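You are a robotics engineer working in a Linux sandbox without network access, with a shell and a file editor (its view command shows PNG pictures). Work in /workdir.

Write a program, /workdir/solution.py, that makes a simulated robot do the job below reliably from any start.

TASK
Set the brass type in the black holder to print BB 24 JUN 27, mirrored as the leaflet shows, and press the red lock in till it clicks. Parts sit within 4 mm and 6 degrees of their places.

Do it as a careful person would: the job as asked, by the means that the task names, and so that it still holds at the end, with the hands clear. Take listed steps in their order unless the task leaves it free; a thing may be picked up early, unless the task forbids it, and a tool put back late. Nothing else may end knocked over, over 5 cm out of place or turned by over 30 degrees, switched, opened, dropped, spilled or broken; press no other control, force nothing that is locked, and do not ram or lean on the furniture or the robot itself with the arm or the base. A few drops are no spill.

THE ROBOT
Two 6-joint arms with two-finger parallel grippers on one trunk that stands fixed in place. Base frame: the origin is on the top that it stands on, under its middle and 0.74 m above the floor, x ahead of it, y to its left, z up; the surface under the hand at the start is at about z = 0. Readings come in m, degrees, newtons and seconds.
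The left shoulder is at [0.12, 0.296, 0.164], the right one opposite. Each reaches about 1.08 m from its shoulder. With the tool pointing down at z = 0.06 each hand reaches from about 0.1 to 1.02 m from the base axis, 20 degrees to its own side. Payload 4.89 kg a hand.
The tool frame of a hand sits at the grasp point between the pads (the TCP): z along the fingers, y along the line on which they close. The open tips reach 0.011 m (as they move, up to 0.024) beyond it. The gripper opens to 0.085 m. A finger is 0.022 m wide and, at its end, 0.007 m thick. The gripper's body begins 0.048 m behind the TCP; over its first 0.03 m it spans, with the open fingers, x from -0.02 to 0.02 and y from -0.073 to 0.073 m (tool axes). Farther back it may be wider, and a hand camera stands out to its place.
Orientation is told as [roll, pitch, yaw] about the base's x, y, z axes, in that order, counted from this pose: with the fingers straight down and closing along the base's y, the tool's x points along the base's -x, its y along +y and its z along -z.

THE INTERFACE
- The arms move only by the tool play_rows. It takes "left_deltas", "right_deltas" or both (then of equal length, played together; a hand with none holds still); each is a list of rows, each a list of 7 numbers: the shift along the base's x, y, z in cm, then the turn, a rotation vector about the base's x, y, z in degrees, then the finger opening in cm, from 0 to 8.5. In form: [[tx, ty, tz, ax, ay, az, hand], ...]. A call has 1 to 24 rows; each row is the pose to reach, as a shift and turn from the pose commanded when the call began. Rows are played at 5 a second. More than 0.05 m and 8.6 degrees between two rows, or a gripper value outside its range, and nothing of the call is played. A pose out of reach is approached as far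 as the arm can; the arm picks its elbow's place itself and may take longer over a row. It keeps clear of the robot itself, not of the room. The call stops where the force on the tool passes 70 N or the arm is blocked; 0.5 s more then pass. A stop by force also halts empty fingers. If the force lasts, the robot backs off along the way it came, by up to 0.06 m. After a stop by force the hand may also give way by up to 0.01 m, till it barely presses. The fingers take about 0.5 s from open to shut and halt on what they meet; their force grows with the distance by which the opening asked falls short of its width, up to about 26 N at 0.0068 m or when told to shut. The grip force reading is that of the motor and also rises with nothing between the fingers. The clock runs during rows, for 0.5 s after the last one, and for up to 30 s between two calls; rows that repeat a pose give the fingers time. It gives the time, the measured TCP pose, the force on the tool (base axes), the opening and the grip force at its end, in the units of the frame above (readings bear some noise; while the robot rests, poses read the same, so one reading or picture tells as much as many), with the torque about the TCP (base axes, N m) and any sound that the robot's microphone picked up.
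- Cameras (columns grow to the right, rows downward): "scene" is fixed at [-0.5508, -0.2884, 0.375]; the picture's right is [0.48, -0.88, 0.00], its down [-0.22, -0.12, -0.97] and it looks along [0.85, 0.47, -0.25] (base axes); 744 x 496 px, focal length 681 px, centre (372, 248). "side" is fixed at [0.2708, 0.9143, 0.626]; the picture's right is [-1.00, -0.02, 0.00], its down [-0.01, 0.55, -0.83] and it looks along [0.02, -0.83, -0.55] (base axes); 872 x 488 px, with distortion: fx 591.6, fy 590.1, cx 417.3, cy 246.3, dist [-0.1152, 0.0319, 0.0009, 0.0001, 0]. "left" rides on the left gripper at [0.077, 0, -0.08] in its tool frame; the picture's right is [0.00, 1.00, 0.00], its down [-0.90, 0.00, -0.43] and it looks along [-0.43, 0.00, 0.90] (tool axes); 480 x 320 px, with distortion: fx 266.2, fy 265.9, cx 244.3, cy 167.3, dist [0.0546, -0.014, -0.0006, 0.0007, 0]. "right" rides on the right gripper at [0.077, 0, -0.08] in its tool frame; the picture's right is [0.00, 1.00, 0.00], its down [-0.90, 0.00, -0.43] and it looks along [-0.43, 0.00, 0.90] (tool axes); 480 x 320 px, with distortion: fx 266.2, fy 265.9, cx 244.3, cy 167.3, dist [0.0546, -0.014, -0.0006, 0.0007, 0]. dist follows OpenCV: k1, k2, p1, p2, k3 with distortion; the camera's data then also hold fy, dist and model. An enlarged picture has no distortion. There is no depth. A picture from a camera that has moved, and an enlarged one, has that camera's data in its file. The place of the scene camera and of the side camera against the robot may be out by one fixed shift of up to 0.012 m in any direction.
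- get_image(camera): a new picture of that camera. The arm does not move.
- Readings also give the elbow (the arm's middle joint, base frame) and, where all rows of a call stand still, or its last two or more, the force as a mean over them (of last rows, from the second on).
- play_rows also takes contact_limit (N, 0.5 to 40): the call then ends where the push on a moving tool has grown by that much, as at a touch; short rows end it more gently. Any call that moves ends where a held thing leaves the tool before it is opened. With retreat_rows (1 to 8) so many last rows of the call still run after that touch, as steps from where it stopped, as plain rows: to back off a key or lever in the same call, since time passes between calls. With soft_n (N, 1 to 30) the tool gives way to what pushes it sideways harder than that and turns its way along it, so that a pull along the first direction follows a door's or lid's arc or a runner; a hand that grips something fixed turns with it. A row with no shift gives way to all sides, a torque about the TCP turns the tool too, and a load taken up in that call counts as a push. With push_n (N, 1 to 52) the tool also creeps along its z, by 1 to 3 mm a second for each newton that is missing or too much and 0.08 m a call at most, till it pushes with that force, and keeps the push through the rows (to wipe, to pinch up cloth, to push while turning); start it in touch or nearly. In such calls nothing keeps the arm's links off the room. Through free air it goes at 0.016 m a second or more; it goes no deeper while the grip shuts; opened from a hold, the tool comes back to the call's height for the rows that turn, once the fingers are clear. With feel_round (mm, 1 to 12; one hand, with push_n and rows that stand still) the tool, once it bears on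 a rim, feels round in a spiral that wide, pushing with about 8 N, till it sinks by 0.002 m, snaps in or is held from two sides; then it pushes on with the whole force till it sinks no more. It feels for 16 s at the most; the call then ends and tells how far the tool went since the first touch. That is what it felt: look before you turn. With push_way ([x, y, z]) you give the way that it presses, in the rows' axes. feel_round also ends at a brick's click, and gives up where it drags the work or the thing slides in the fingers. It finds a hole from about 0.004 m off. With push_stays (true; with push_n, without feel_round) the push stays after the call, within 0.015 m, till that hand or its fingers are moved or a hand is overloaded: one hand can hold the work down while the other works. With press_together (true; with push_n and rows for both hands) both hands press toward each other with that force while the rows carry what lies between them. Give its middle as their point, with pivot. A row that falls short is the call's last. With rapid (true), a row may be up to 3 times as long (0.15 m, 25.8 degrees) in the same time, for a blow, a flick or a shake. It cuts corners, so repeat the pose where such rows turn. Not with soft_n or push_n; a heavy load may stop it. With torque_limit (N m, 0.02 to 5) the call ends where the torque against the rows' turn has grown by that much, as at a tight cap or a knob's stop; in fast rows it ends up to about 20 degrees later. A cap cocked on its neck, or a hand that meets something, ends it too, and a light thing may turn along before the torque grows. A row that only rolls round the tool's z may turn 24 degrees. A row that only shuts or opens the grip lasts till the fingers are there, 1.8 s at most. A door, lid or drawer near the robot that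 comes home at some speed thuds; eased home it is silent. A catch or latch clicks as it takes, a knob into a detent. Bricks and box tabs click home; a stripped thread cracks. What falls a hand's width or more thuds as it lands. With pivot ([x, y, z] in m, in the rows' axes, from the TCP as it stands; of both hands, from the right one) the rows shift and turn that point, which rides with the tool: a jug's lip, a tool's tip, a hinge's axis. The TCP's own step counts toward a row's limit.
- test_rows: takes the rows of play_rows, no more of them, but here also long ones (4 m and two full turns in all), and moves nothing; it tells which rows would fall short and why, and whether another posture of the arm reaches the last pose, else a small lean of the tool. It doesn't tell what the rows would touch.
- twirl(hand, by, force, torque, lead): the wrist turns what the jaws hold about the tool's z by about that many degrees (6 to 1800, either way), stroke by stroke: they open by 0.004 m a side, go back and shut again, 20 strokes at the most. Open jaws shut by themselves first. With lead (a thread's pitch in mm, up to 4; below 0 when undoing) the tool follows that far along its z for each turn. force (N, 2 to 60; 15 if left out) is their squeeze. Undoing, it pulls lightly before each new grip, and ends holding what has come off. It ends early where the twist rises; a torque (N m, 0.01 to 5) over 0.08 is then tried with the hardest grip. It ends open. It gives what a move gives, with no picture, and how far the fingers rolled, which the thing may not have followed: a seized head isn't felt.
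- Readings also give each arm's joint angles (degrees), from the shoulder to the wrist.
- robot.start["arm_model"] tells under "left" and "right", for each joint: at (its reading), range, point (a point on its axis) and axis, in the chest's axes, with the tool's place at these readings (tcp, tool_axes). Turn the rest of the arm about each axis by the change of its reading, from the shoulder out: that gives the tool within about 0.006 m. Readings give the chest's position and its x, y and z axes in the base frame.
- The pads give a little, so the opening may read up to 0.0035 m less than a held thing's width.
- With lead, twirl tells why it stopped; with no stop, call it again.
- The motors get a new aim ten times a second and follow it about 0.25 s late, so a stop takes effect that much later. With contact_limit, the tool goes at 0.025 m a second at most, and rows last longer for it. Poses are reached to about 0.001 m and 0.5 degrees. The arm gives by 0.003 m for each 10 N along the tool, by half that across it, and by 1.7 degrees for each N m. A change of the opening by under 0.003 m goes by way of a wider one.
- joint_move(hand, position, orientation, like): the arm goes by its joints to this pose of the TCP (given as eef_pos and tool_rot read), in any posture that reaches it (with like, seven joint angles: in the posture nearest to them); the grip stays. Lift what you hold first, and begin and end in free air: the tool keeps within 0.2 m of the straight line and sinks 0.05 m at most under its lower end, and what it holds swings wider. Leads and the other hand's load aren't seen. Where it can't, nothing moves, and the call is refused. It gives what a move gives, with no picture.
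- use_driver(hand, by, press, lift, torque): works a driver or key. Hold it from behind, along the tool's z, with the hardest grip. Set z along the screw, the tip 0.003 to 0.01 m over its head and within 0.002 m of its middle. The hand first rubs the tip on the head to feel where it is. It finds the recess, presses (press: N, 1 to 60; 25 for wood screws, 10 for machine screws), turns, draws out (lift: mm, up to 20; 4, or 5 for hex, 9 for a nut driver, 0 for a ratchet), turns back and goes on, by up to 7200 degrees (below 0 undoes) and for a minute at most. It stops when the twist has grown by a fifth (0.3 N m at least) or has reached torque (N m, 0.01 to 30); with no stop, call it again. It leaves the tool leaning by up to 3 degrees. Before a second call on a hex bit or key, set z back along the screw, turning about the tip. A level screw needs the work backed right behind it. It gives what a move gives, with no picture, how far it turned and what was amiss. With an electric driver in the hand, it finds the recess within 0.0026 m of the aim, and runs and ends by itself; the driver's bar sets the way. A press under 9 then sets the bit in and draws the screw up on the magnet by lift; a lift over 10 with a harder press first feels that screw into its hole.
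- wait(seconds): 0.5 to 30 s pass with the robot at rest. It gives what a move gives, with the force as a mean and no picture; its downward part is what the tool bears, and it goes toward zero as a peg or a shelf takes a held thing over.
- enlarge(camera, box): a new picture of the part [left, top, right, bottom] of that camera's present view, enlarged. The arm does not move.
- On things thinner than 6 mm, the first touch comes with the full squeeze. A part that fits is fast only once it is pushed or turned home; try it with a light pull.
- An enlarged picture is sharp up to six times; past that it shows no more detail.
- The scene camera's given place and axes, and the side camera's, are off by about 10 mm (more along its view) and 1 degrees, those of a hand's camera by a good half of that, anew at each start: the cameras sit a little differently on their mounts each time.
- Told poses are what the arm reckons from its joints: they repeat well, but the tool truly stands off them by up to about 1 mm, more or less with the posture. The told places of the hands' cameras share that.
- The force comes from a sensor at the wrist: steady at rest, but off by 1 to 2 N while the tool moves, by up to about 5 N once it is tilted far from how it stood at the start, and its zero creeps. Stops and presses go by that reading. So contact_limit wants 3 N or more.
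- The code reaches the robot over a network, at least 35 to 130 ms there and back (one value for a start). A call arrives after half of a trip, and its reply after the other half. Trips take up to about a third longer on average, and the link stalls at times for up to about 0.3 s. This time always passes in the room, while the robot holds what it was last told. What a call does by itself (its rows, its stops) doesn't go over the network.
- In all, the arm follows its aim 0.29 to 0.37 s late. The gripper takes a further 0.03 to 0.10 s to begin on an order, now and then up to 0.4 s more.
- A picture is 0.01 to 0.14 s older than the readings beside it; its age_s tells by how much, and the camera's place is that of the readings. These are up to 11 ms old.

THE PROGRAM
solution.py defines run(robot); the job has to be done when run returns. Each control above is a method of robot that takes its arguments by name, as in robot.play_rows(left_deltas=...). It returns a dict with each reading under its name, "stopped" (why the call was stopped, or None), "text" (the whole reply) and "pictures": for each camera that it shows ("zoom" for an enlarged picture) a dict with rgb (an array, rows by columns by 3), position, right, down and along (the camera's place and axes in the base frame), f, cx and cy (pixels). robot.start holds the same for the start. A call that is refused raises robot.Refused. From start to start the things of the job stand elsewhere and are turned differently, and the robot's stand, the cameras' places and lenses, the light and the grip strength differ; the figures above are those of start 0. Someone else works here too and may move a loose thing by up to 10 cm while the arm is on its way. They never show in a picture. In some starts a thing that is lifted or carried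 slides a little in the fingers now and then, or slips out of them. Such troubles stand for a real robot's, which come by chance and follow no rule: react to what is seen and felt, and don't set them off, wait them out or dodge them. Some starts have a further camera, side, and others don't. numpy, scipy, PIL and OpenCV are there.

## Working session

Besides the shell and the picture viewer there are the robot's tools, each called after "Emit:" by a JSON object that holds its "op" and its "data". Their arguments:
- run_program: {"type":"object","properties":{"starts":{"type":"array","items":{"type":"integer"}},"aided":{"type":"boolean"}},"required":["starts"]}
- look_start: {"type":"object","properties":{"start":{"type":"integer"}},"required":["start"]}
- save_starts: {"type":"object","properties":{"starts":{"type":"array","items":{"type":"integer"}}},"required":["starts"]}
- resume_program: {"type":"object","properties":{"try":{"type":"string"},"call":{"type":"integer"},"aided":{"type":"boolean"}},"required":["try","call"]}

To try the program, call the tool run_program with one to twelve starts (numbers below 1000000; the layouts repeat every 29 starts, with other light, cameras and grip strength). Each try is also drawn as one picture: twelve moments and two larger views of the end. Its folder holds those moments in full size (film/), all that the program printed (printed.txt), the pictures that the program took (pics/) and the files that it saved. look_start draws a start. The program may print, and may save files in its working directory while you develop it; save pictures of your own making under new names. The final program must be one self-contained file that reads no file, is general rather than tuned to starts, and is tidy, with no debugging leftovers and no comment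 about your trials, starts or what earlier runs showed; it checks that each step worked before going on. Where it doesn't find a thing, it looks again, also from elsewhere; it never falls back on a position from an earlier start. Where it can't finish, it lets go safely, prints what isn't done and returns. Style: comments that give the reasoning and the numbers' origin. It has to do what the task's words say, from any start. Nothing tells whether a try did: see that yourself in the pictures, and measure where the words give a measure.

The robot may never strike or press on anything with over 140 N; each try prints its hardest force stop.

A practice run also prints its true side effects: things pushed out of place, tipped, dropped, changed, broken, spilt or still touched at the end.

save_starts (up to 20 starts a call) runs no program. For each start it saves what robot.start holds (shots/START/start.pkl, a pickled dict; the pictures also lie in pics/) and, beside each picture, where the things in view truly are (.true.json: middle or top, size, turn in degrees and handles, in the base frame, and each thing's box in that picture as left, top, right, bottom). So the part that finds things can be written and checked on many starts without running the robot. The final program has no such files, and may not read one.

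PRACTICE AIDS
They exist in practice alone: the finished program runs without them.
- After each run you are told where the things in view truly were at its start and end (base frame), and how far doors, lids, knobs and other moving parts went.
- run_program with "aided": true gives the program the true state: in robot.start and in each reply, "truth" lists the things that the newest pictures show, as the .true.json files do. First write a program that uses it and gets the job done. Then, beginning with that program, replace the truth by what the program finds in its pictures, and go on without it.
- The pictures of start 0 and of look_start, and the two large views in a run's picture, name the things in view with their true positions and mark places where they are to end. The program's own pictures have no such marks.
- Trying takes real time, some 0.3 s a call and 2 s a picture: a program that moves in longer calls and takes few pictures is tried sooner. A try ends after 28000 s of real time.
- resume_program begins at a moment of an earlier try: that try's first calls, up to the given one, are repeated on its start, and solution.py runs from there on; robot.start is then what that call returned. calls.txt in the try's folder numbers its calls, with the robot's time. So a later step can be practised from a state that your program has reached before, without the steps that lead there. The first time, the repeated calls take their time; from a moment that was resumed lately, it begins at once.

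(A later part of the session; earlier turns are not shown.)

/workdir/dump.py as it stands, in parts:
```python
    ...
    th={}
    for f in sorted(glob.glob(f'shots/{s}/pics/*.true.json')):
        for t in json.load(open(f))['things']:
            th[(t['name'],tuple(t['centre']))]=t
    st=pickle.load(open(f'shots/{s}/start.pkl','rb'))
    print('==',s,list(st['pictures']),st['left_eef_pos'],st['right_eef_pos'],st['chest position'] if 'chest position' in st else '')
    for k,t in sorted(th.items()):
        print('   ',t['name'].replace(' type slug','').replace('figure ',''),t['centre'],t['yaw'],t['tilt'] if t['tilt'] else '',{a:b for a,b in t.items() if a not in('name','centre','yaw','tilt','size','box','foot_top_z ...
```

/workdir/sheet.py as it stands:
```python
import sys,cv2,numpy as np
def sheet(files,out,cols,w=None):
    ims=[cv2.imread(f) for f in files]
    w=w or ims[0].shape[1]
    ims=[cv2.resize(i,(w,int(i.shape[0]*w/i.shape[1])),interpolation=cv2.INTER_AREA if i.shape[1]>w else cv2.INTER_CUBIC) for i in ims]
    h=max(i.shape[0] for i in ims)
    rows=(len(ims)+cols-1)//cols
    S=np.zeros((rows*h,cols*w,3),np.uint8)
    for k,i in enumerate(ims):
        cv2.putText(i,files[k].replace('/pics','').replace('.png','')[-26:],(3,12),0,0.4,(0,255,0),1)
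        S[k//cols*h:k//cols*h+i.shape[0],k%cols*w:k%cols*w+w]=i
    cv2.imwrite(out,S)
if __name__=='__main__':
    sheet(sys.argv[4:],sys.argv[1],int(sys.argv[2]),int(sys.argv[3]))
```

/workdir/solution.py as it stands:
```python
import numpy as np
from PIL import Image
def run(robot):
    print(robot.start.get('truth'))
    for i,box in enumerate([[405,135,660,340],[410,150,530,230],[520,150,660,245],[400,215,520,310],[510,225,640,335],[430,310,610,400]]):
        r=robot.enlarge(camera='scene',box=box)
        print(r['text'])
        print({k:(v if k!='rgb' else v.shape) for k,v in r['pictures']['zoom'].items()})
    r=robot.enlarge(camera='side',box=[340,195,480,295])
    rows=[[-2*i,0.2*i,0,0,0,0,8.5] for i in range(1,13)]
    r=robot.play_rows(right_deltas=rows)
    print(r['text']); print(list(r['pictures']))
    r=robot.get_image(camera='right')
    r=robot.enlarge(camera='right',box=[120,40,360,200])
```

View /tmp/a.png

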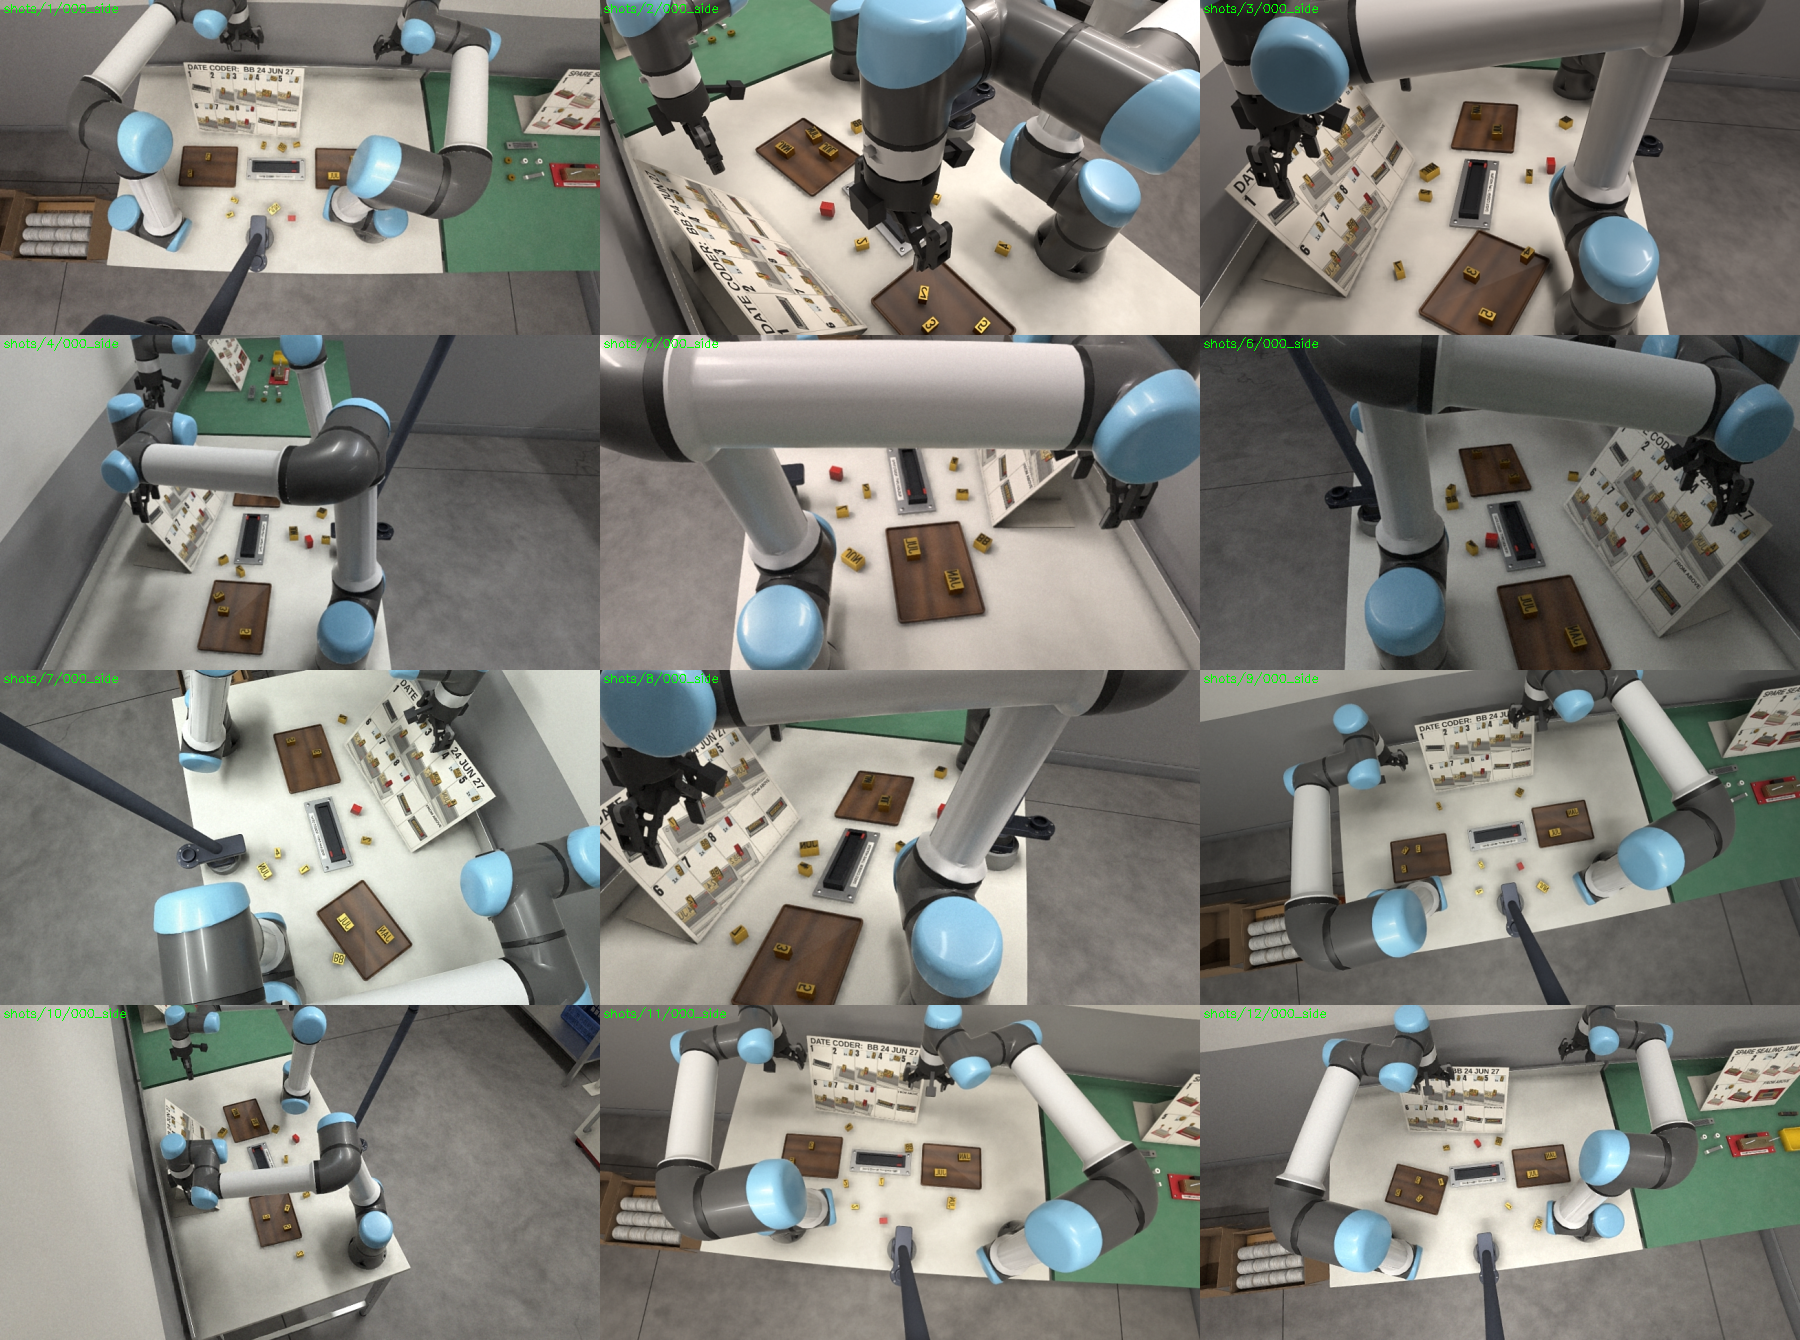

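View /tmp/b.png

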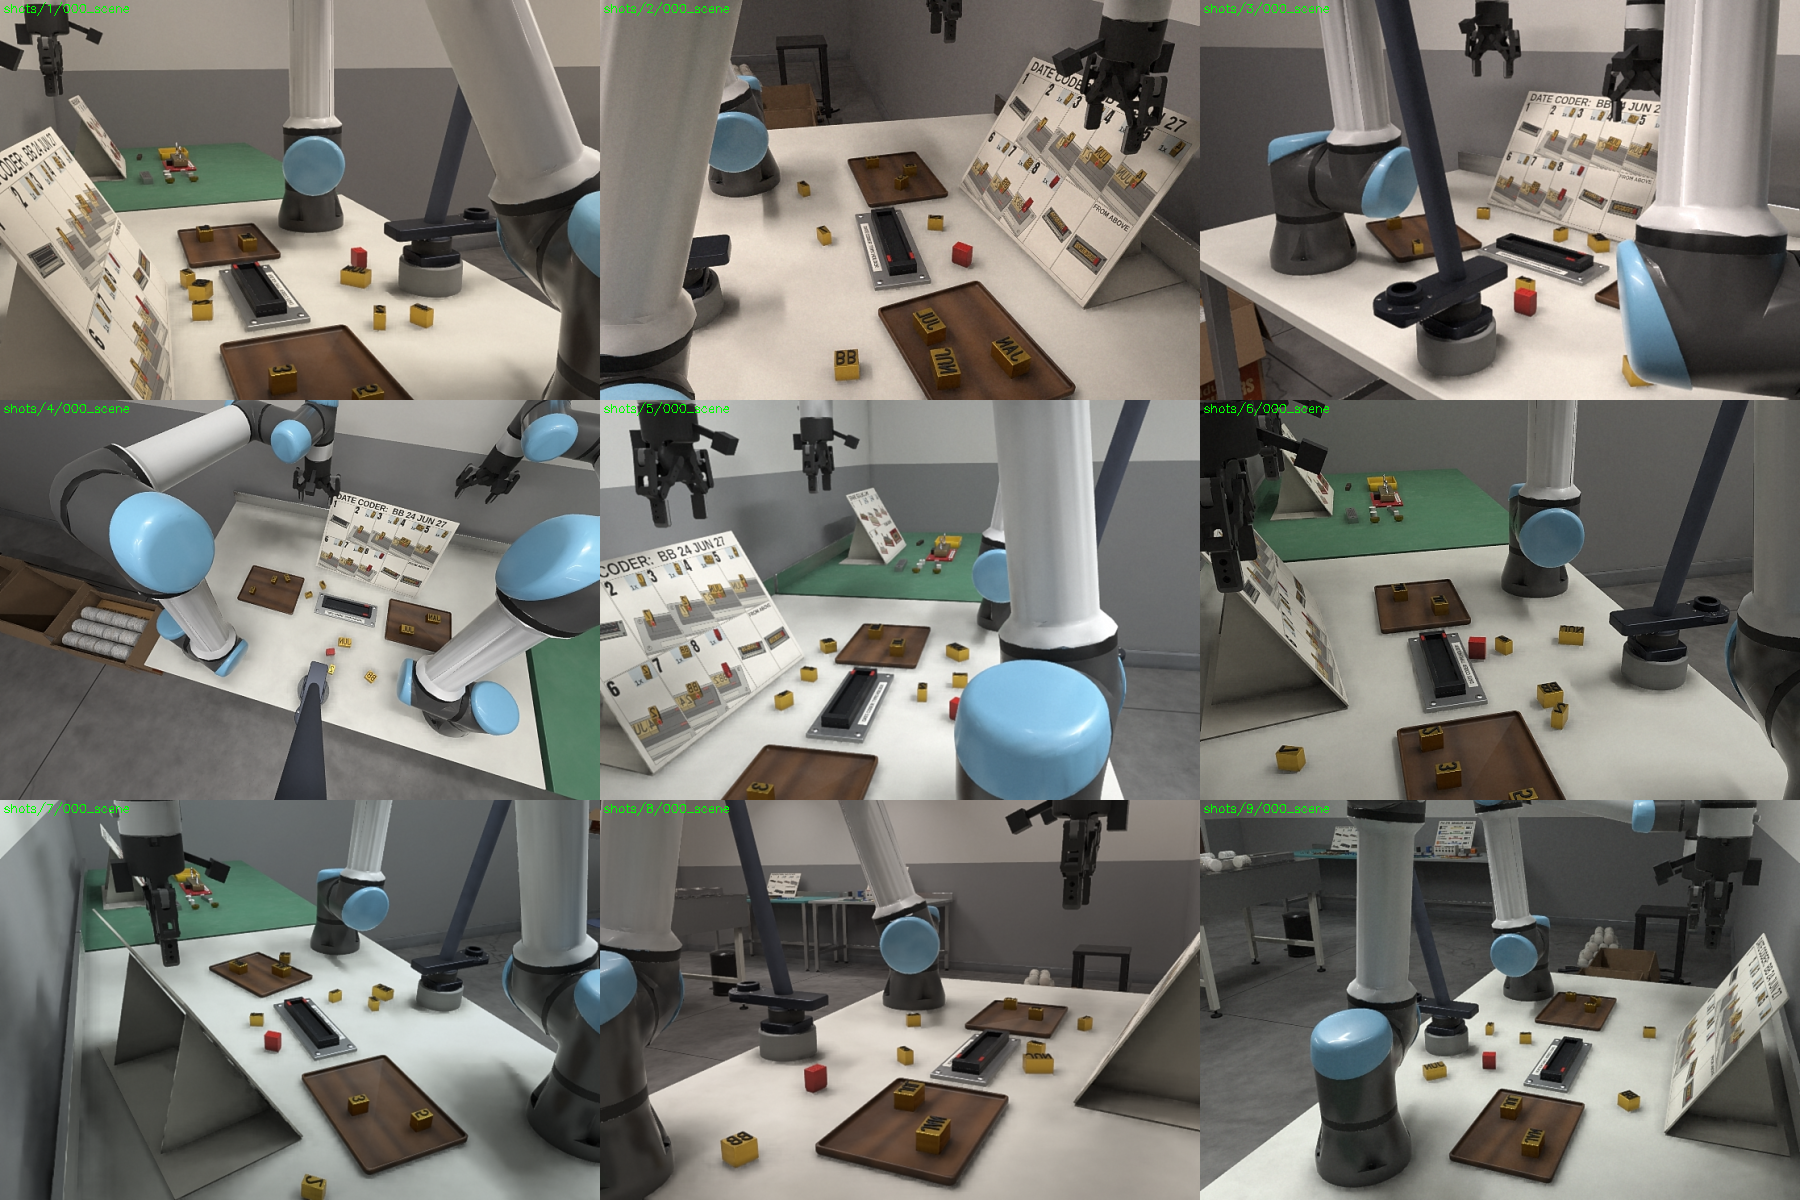

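```bash
cd /workdir; cat > maps.py <<'E'
import json,glob,pickle,cv2,numpy as np
def truth(s):
    th={}
    for f in sorted(glob.glob(f'shots/{s}/pics/*.true.json')):
        for t in json.load(open(f))['things']:
            th[(t['name'],tuple(t['centre']))]=t
    return list(th.values())
short={'best before':'BB','four':'4','seven':'7','two':'2','three':'3','five':'5','june':'JUN','july':'JUL','january':'JAN','type lock':'L'}
def nm(t):
    n=t['name'].replace(' type slug','').replace('figure ','')
    return short.get(n,n)
if __name__=='__main__':
    ims=[]
    for s in range(29):
        im=np.full((260,390,3),255,np.uint8)
        P=lambda p:(int(195-p[1]*320),int(235-p[0]*320))
        for y in(-.42,.42): cv2.circle(im,P((0.06,y)),int(.075*320),(150,150,150),1)
        cv2.circle(im,P((0,0)),3,(0,0,0),1)
        for t in truth(s):
            a=np.radians(t['yaw']);R=np.array([[np.cos(a),-np.sin(a)],[np.sin(a),np.cos(a)]])
            c=np.array(t['centre'][:2]);w,h=t['size'][:2]
            pts=np.array([P(c+R@[i*w/2,j*h/2]) for i,j in[(1,1),(1,-1),(-1,-1),(-1,1)]])
            n=nm(t)
            col=(0,0,255) if n=='L' else (0,140,0) if n in('BB','4','7','2','JUN') else (150,100,50)
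            cv2.polylines(im,[pts],True,col,1)
            if len(n)<4: cv2.putText(im,n,(P(c)[0]+6,P(c)[1]),0,0.33,col,1)
        cv2.putText(im,str(s),(3,15),0,0.5,(0,0,0),1); cv2.rectangle(im,(0,0),(389,259),(0,0,0))
        ims.append(im)
    ims.append(ims[0]*0)
    cv2.imwrite('/tmp/a.png',np.vstack([np.hstack(ims[i*5:i*5+5]) for i in range(6)]))
    A=np.array([t['centre'] for s in range(29) for t in truth(s) if nm(t) in('BB','4','7','2','JUN','L')])
    print(A.min(0),A.max(0),len(A))
    L=np.array([t['centre']+[t['yaw']] for s in range(29) for t in truth(s) if nm(t)=='leaflet']);print(L.min(0),L.max(0))
    for s in range(29):
        st=pickle.load(open(f'shots/{s}/start.pkl','rb'))
        print(s,list(st['pictures']),st['left_eef_pos'],st['right_eef_pos'],st['left_tool_rot'],st['right_tool_rot'],st['arm_model']['left']['point'][0],st['pictures']['right']['f'],st['pictures']['right']['rgb'].shape[:2])
E
python3 maps.py
```

```text
[ 0.039 -0.357  0.013] [0.565 0.464 0.018] 203
[   0.506   -0.221    0.133 -106.   ] [  0.64    0.2     0.133 -78.   ]
0 ['scene', 'right', 'left', 'side'] [0.4763, 0.4709, 0.3469] [0.4744, -0.0206, 0.2843] [-0.1, 0.1, 0.0] [0.0, 0.0, 0.0] [0.06, 0.42, 0.0] 266.2 (320, 480)
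1 ['scene', 'right', 'left', 'side'] [0.6444, 0.0662, 0.2599] [0.5722, -0.4336, 0.3121] [0.0, 0.0, 0.0] [0.0, 0.0, 0.0] [0.06, 0.42, 0.0] 266.2 (320, 480)
2 ['scene', 'right', 'left', 'side'] [0.4652, 0.3136, 0.321] [0.5996, -0.053, 0.2473] [0.0, 0.0, 0.1] [0.0, 0.0, 0.0] [0.06, 0.42, 0.0] 266.2 (320, 480)
3 ['scene', 'right', 'left', 'side'] [0.5332, 0.4007, 0.3157] [0.4746, 0.0008, 0.2529] [0.0, 0.1, 0.0] [0.0, 0.0, 0.0] [0.06, 0.42, 0.0] 266.2 (320, 480)
4 ['scene', 'right', 'left', 'side'] [0.5434, 0.1398, 0.289] [0.6647, -0.3442, 0.3045] [-0.1, 0.0, 0.0] [0.0, 0.0, 0.0] [0.06, 0.42, 0.0] 266.2 (320, 480)
5 ['scene', 'right', 'left', 'side'] [0.5462, 0.1293, 0.3305] [0.5025, -0.342, 0.3407] [-0.1, -0.1, 0.1] [0.1, -0.1, 0.0] [0.06, 0.42, 0.0] 266.2 (320, 480)
6 ['scene', 'right', 'left', 'side'] [0.5483, 0.1176, 0.2753] [0.5603, -0.3656, 0.2897] [0.0, 0.0, 0.0] [0.0, 0.0, 0.0] [0.06, 0.42, 0.0] 266.2 (320, 480)
7 ['scene', 'right', 'left', 'side'] [0.5999, 0.1182, 0.2566] [0.5187, -0.3092, 0.3494] [0.0, 0.0, 0.0] [0.1, 0.1, -0.1] [0.06, 0.42, 0.0] 266.2 (320, 480)
8 ['scene', 'right', 'left', 'side'] [0.4371, 0.4204, 0.3154] [0.4745, 0.002, 0.2764] [0.0, -0.1, 0.0] [0.0, 0.0, 0.0] [0.06, 0.42, 0.0] 266.2 (320, 480)
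9 ['scene', 'right', 'left', 'side'] [0.4994, 0.3305, 0.2579] [0.5427, -0.1434, 0.3334] [0.0, 0.4, 0.0] [0.0, 0.0, 0.0] [0.06, 0.42, 0.0] 266.2 (320, 480)
10 ['scene', 'right', 'left', 'side'] [0.6391, 0.103, 0.2693] [0.5247, -0.4502, 0.3173] [0.0, 0.0, 0.0] [0.0, 0.0, 0.0] [0.06, 0.42, 0.0] 266.2 (320, 480)
11 ['scene', 'right', 'left', 'side'] [0.5213, 0.408, 0.2998] [0.4736, -0.0315, 0.3018] [0.0, 0.0, 0.0] [0.0, -0.1, 0.1] [0.06, 0.42, 0.0] 266.2 (320, 480)
12 ['scene', 'right', 'left', 'side'] [0.5504, 0.1079, 0.34] [0.6537, -0.4057, 0.2755] [-0.1, -0.1, -0.1] [-0.1, 0.1, 0.1] [0.06, 0.42, 0.0] 266.2 (320, 480)
13 ['scene', 'right', 'left', 'side'] [0.5214, 0.2077, 0.2759] [0.6041, -0.2402, 0.3153] [0.0, 0.0, 0.0] [0.0, 0.0, 0.0] [0.06, 0.42, 0.0] 266.2 (320, 480)
14 ['scene', 'right', 'left', 'side'] [0.5126, 0.3078, 0.2504] [0.6369, -0.1857, 0.2909] [0.0, 0.1, -0.1] [0.0, 0.0, 0.0] [0.06, 0.42, 0.0] 266.2 (320, 480)
15 ['scene', 'right', 'left', 'side'] [0.5352, 0.2602, 0.2577] [0.5606, -0.3049, 0.2785] [0.0, 0.0, 0.0] [0.0, 0.0, 0.0] [0.06, 0.42, 0.0] 266.2 (320, 480)
16 ['scene', 'right', 'left', 'side'] [0.5582, 0.2887, 0.3256] [0.5315, -0.1807, 0.2696] [0.0, 0.0, 0.0] [0.0, 0.1, 0.0] [0.06, 0.42, 0.0] 266.2 (320, 480)
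17 ['scene', 'right', 'left', 'side'] [0.6112, 0.3454, 0.3526] [0.5471, -0.1239, 0.345] [0.0, 0.0, 0.0] [0.0, 0.0, 0.0] [0.06, 0.42, 0.0] 266.2 (320, 480)
18 ['scene', 'right', 'left', 'side'] [0.5086, 0.367, 0.2768] [0.5472, -0.1238, 0.2819] [0.0, 0.0, 0.0] [0.1, -0.2, 0.0] [0.06, 0.42, 0.0] 266.2 (320, 480)
19 ['scene', 'right', 'left', 'side'] [0.4887, 0.2754, 0.3362] [0.5469, -0.1263, 0.2517] [0.0, -0.1, 0.0] [0.0, 0.0, -0.1] [0.06, 0.42, 0.0] 266.2 (320, 480)
20 ['scene', 'right', 'left', 'side'] [0.3855, -0.0441, 0.3477] [0.5211, -0.5607, 0.2968] [0.0, 0.0, 0.0] [0.0, 0.0, -0.1] [0.06, 0.42, 0.0] 266.2 (320, 480)
21 ['scene', 'right', 'left', 'side'] [0.5454, 0.1303, 0.3315] [0.4901, -0.3344, 0.3278] [0.0, 0.0, -0.1] [0.0, 0.0, 0.0] [0.06, 0.42, 0.0] 266.2 (320, 480)
22 ['scene', 'right', 'left', 'side'] [0.6579, 0.3888, 0.3134] [0.5995, -0.1067, 0.2818] [0.0, 0.0, 0.0] [0.1, 0.0, 0.0] [0.06, 0.42, 0.0] 266.2 (320, 480)
23 ['scene', 'right', 'left', 'side'] [0.5076, 0.2392, 0.3449] [0.6193, -0.2261, 0.3265] [0.0, 0.0, 0.0] [0.0, 0.0, 0.1] [0.06, 0.42, 0.0] 266.2 (320, 480)
24 ['scene', 'right', 'left', 'side'] [0.51, 0.2341, 0.2654] [0.6212, -0.1947, 0.2584] [0.0, 0.0, 0.0] [0.0, 0.0, 0.0] [0.06, 0.42, 0.0] 266.2 (320, 480)
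25 ['scene', 'right', 'left', 'side'] [0.6573, 0.4272, 0.2865] [0.5552, -0.0793, 0.2892] [0.0, 0.0, 0.0] [0.0, -0.1, 0.0] [0.06, 0.42, 0.0] 266.2 (320, 480)
26 ['scene', 'right', 'left', 'side'] [0.5118, 0.361, 0.2552] [0.5752, -0.1586, 0.3061] [0.0, 0.0, 0.0] [0.0, 0.0, 0.0] [0.06, 0.42, 0.0] 266.2 (320, 480)
27 ['scene', 'right', 'left', 'side'] [0.5489, 0.1169, 0.3405] [0.5872, -0.2659, 0.3533] [0.0, 0.0, -0.1] [0.0, 0.0, 0.0] [0.06, 0.42, 0.0] 266.2 (320, 480)
28 ['scene', 'right', 'left', 'side'] [0.5604, 0.0039, 0.3322] [0.3938, -0.4885, 0.2907] [0.1, 0.0, 0.0] [0.0, 0.1, 0.0] [0.06, 0.42, 0.0] 266.2 (320, 480)
```

View /tmp/a.png

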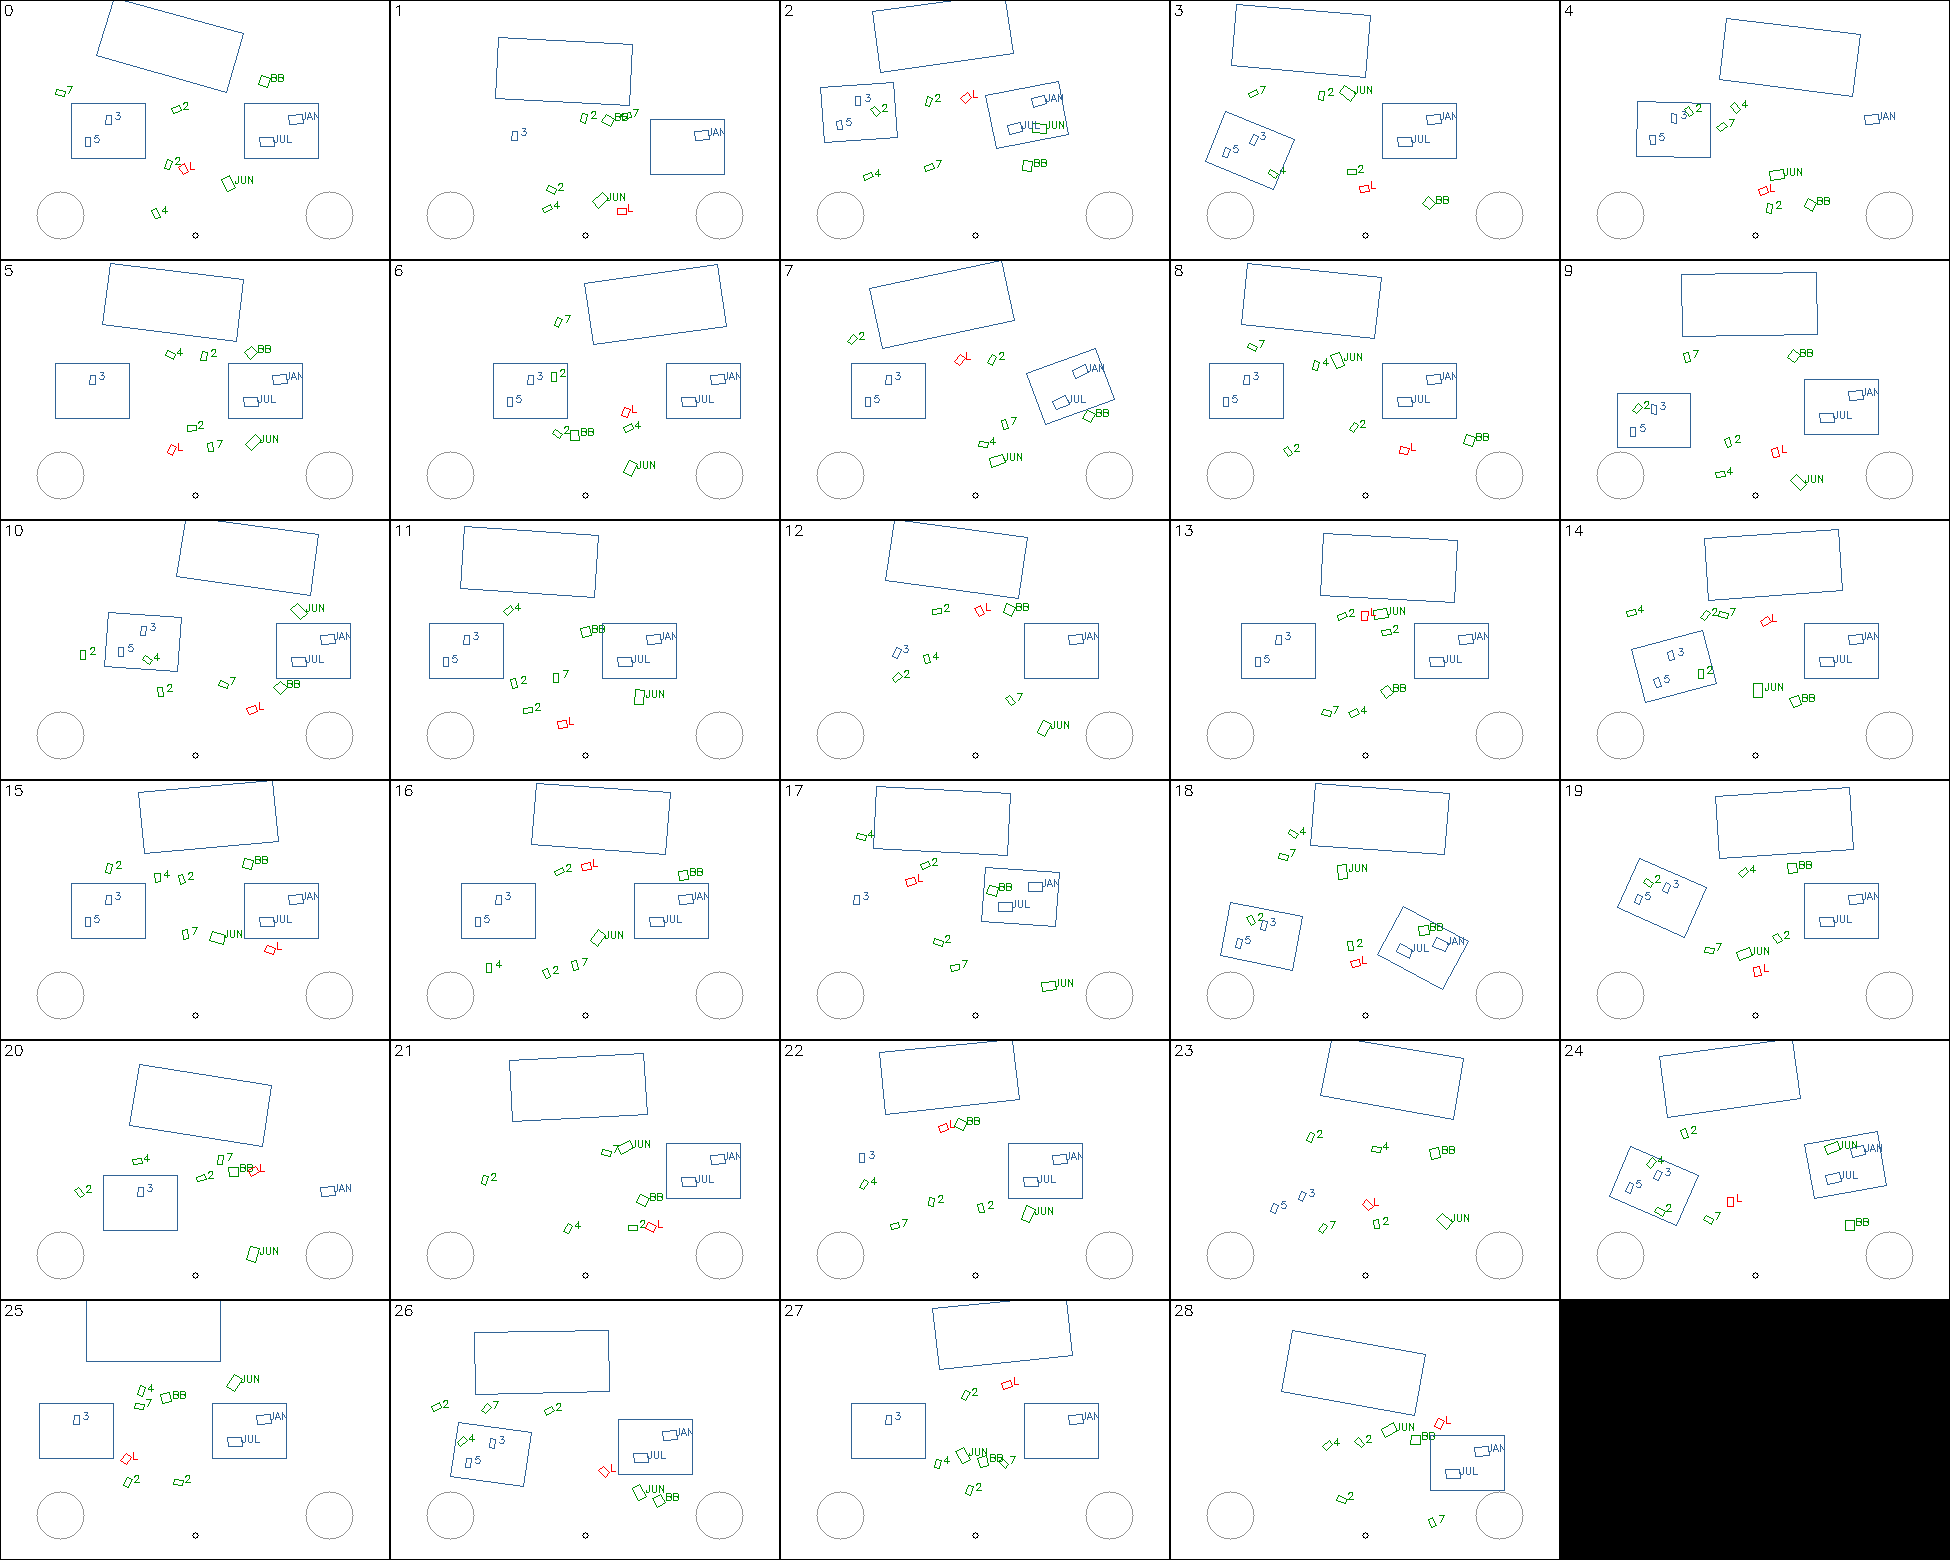

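```bash
cd /workdir; mkdir -p dev; cat > dev/base.py <<'E'
import numpy as np, cv2, pickle
from scipy.spatial.transform import Rotation as Rot
R0=np.diag([-1.,1,-1])
def rot_of(rpy): return Rot.from_euler('xyz',rpy,degrees=True).as_matrix()@R0
class B:
    def __init__(s,robot):
        s.r=robot; s.last=robot.start; s.grip={'left':8.5,'right':8.5}; s.log=[]
    def pos(s,h): return np.array(s.last[h+'_eef_pos'])
    def rpy(s,h): return np.array(s.last[h+'_tool_rot'])
    def rows(s,h,p,rpy,grip=None,step=0.045,n=None):
        d=np.array(p)-s.pos(h)
        rv=Rot.from_matrix(rot_of(rpy)@rot_of(s.rpy(h)).T).as_rotvec(degrees=True)
        n=n or max(1,int(np.ceil(max(np.linalg.norm(d)/step,np.linalg.norm(rv)/8.))))
        if grip is not None: s.grip[h]=grip
        return [[*map(float,d*100*k/n),*map(float,rv*k/n),s.grip[h]] for k in range(1,n+1)]
    def go(s,h,p,rpy,grip=None,step=0.045,n=None,**kw):
        s.last=s.r.play_rows(**{h+'_deltas':s.rows(h,p,rpy,grip,step,n)},**kw)
        if s.last['stopped']: print('STOP',s.last['stopped'])
        return s.last
    def pic(s,h,box=None,tag=''):
        r=s.r.get_image(camera=h) if box is None else s.r.enlarge(camera=h,box=box)
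        p=r['pictures'][h if box is None else 'zoom']
        s.log.append(dict(tag=tag,hand=h,box=box,pic=p,pos=s.last.get(h+'_eef_pos'),rpy=s.last.get(h+'_tool_rot'),truth=r.get('truth')))
        return p
    def save(s): pickle.dump(s.log,open('log.pkl','wb'))
E
cat dev/base.py > solution.py; cat >> solution.py <<'E'
def run(robot):
    b=B(robot)
    b.go('right',[0.3,0,0.28],[0,0,0])
    b.go('right',[0.29,0,0.1],[0,0,0]); print(b.last['text'])
    b.pic('right'); b.pic('right',[60,40,420,280])
    b.pic('right',[70,100,220,200]);b.pic('right',[270,100,420,200])
    b.go('right',[0.29,0,0.1],[0,0,90]); print(b.last['text'])
    b.pic('right');b.pic('right',[150,20,330,140]);b.pic('right',[150,130,330,250])
    b.go('right',[0.31,-0.06,0.06],[0,0,90]);
    b.pic('right');b.pic('right',[150,80,330,200]);
    b.go('right',[0.31,-0.06,0.06],[0,0,0]);
    b.pic('right');b.pic('right',[150,120,330,240]);
    b.go('right',[0.31,0,0.1],[0,0,-90]); print(b.last['text'])
    b.pic('right');b.pic('right',[150,20,330,140]);b.pic('right',[150,130,330,250])
    for p in [[0.1,0,.1],[0.05,0,.1],[0.0,0,.1],[0.04,-0.2,0.03],[0.04,-0.25,0.03],[0.2,-0.35,0.03],[0.44,0.46,0.03],[0.066,0.122,0.03]]:
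        for yaw in(0,-90,-170):
            r=robot.test_rows(right_deltas=b.rows('right',p,[0,0,yaw],n=1))
            print(p,yaw,r['text'], {k:v for k,v in r.items() if k not in('text','truth')} if yaw==0 and p[0]==0 else '')
    b.save()
E
```

```text
(no output)
```

Emit:
{"op": "run_program", "data": {"starts": [0]}}

```text
start 0: the program ran to its end; ended at 16 s after 44 calls; force stops 0; side effects: none; picture: runs/004_start0/film.png
truly, at the start (base frame, m): figure seven type slug middle [0.443, 0.42, 0.013], turned -11.0 degrees; figure two type slug middle [0.393, 0.058, 0.013], turned 21.0 degrees; june type slug middle [0.161, -0.105, 0.013], turned 28.0 degrees; figure four type slug middle [0.066, 0.122, 0.013], turned 112.0 degrees; figure two type slug middle [0.219, 0.083, 0.013], turned -107.0 degrees; best before type slug middle [0.481, -0.217, 0.013], turned -19.0 degrees; type lock middle [0.205, 0.035, 0.017], turned -59.0 degrees; leaflet middle [0.595, 0.078, 0.133], turned -106.0 degrees; july type slug middle [0.29, -0.225, 0.018], turned -88.0 degrees; figure five type slug middle [0.29, 0.335, 0.018], turned -88.0 degrees; figure three type slug middle [0.36, 0.27, 0.018], turned -92.0 degrees; word tray middle [0.325, -0.27, 0.006], turned -90.0 degrees; january type slug middle [0.36, -0.315, 0.018], turned -87.0 degrees; figure tray middle [0.325, 0.27, 0.006], turned -90.0 degrees
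truly, at the end (base frame, m): figure seven type slug middle [0.443, 0.42, 0.013], turned -11.0 degrees; figure two type slug middle [0.393, 0.058, 0.013], turned 21.0 degrees; june type slug middle [0.161, -0.105, 0.013], turned 28.0 degrees; figure four type slug middle [0.066, 0.122, 0.013], turned 112.0 degrees; figure two type slug middle [0.219, 0.083, 0.013], turned -107.0 degrees; best before type slug middle [0.481, -0.217, 0.013], turned -19.0 degrees; type lock middle [0.205, 0.035, 0.017], turned -59.0 degrees; july type slug middle [0.29, -0.225, 0.018], turned -88.0 degrees; figure three type slug middle [0.36, 0.27, 0.018], turned -92.0 degrees; figure tray middle [0.325, 0.27, 0.006], turned -90.0 degrees; word tray middle [0.325, -0.27, 0.006], turned -90.0 degrees; leaflet middle [0.595, 0.078, 0.133], turned -106.0 degrees; january type slug middle [0.36, -0.315, 0.018], turned -87.0 degrees; figure five type slug middle [0.29, 0.335, 0.018], turned -88.0 degrees
.0, 0.0, 0.0] degrees about the base axes) 
[0.04, -0.25, 0.03] -90 right hand would fall short: row 1 (row 1: the arm would meet the robot's body; short by 0.089 m and 0.0 degrees; no clear posture reaches the last pose from here; it does with the tool turned by [0.0, -15.0, 0.0] degrees about the base axes) 
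[0.04, -0.25, 0.03] -170 right hand would fall short: row 1 (row 1: joint 6 at its end (1 is at the shoulder); short by 0.175 m and 38.0 degrees; no clear posture reaches the last pose from here; it does with the tool turned by [-9.0, -12.0, 0.0] degrees about the base axes) 
[0.2, -0.35, 0.03] 0 right hand would fall short: row 1 (row 1: the arm would meet the robot's body; short by 0.095 m and 22.0 degrees; no clear posture reaches the last pose from here; it does with the tool turned by [-21.0, 21.0, 0.0] degrees about the base axes) 
[0.2, -0.35, 0.03] -90 right hand would fall short: row 1 (row 1: the arm would meet the robot's body; short by 0.096 m and 0.0 degrees; no clear posture reaches the last pose from here; it does with the tool turned by [0.0, 30.0, 0.0] degrees about the base axes) 
[0.2, -0.35, 0.03] -170 right hand would fall short: row 1 (row 1: the arm would meet the robot's body; short by 0.095 m and 20.0 degrees; no clear posture reaches the last pose from here; it does with the tool turned by [-15.0, -3.0, 0.0] degrees about the base axes) 
[0.44, 0.46, 0.03] 0 right hand would fall short: row 1 (row 1: joint 3 at its end (1 is at the shoulder); short by 0.039 m and 7.0 degrees; no clear posture reaches the last pose from here; it does with the tool turned by [30.0, 0.0, 0.0] degrees about the base axes) 
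[0.44, 0.46, 0.03] -90 right hand would fall short: row 1 (row 1: joint 3 at its end (1 is at the shoulder); short by 0.038 m and 0.0 degrees; no clear posture reaches the last pose from here; it does with the tool turned by [30.0, 0.0, 0.0] degrees about the base axes) 
[0.44, 0.46, 0.03] -170 right hand would fall short: row 1 (row 1: joint 6 at its end (1 is at the shoulder); short by 0.278 m and 47.0 degrees; no clear posture reaches the last pose from here; it does with the tool turned by [30.0, 5.0, 0.0] degrees about the base axes) 
[0.066, 0.122, 0.03] 0 every row is in reach 
[0.066, 0.122, 0.03] -90 every row is in reach 
[0.066, 0.122, 0.03] -170 right hand would fall short: row 1 (row 1: joint 6 at its end (1 is at the shoulder); short by 0.175 m and 50.0 degrees; another posture of the arm reaches the last pose)
```

```bash
cd /workdir; grep -E '^\[' runs/004_start0/printed.txt | head -12| cut -c1-330; ls runs/004_start0 ; python3 sheet.py /tmp/a.png 3 640 $(ls runs/004_start0/pics/*.png | tail -n +5 | head -12)
```

```text
[0.1, 0, 0.1] 0 every row is in reach 
[0.1, 0, 0.1] -90 every row is in reach 
[0.1, 0, 0.1] -170 right hand would fall short: row 1 (row 1: joint 6 at its end (1 is at the shoulder); short by 0.121 m and 46.0 degrees; another posture of the arm reaches the last pose) 
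[0.05, 0, 0.1] 0 right hand would fall short: row 1 (row 1: the arm would meet the robot's body; short by 0.038 m and 13.0 degrees; no clear posture reaches the last pose from here; it does with the tool turned by [-30.0, 0.0, 0.0] degrees about the base axes) 
[0.05, 0, 0.1] -90 right hand would fall short: row 1 (row 1: the arm would meet the robot's body; short by 0.035 m and 0.0 degrees; no clear posture reaches the last pose from here) 
[0.05, 0, 0.1] -170 right hand would fall short: row 1 (row 1: joint 6 at its end (1 is at the shoulder); short by 0.155 m and 48.0 degrees; no clear posture reaches the last pose from here; it does with the tool turned by [15.0, 3.0, 0.0] degrees about the base axes) 
[0.0, 0, 0.1] 0 right hand would fall short: row 1 (row 1: the arm would meet the robot's body; short by 0.071 m and 20.0 degrees; no clear posture reaches the last pose from here; it does with the tool turned by [-21.0, 21.0, 0.0] degrees about the base axes) {'stopped': None, 'right hand would fall short': "row 1 (row 1: the a
[0.0, 0, 0.1] -90 right hand would fall short: row 1 (row 1: the arm would meet the robot's body; short by 0.084 m and 0.0 degrees; no clear posture reaches the last pose from here) 
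[0.0, 0, 0.1] -170 right hand would fall short: row 1 (row 1: joint 6 at its end (1 is at the shoulder); short by 0.191 m and 50.0 degrees; no clear posture reaches the last pose from here) 
[0.04, -0.2, 0.03] 0 right hand would fall short: row 1 (row 1: the arm would meet the robot's body; short by 0.036 m and 9.0 degrees; no clear posture reaches the last pose from here; it does with the tool turned by [-15.0, 0.0, 0.0] degrees about the base axes) 
[0.04, -0.2, 0.03] -90 right hand would fall short: row 1 (row 1: the arm would meet the robot's body; short by 0.038 m and 0.0 degrees; no clear posture reaches the last pose from here; it does with the tool turned by [11.0, -11.0, 0.0] degrees about the base axes) 
[0.04, -0.2, 0.03] -170 right hand would fall short: row 1 (row 1: joint 6 at its end (1 is at the shoulder); short by 0.176 m and 41.0 degrees; no clear posture reaches the last pose from here; it does with the tool turned by [12.0, -9.0, 0.0] degrees about the base axes) 
calls.txt
film
film.png
log.pkl
pics
printed.txt
solution.py
```

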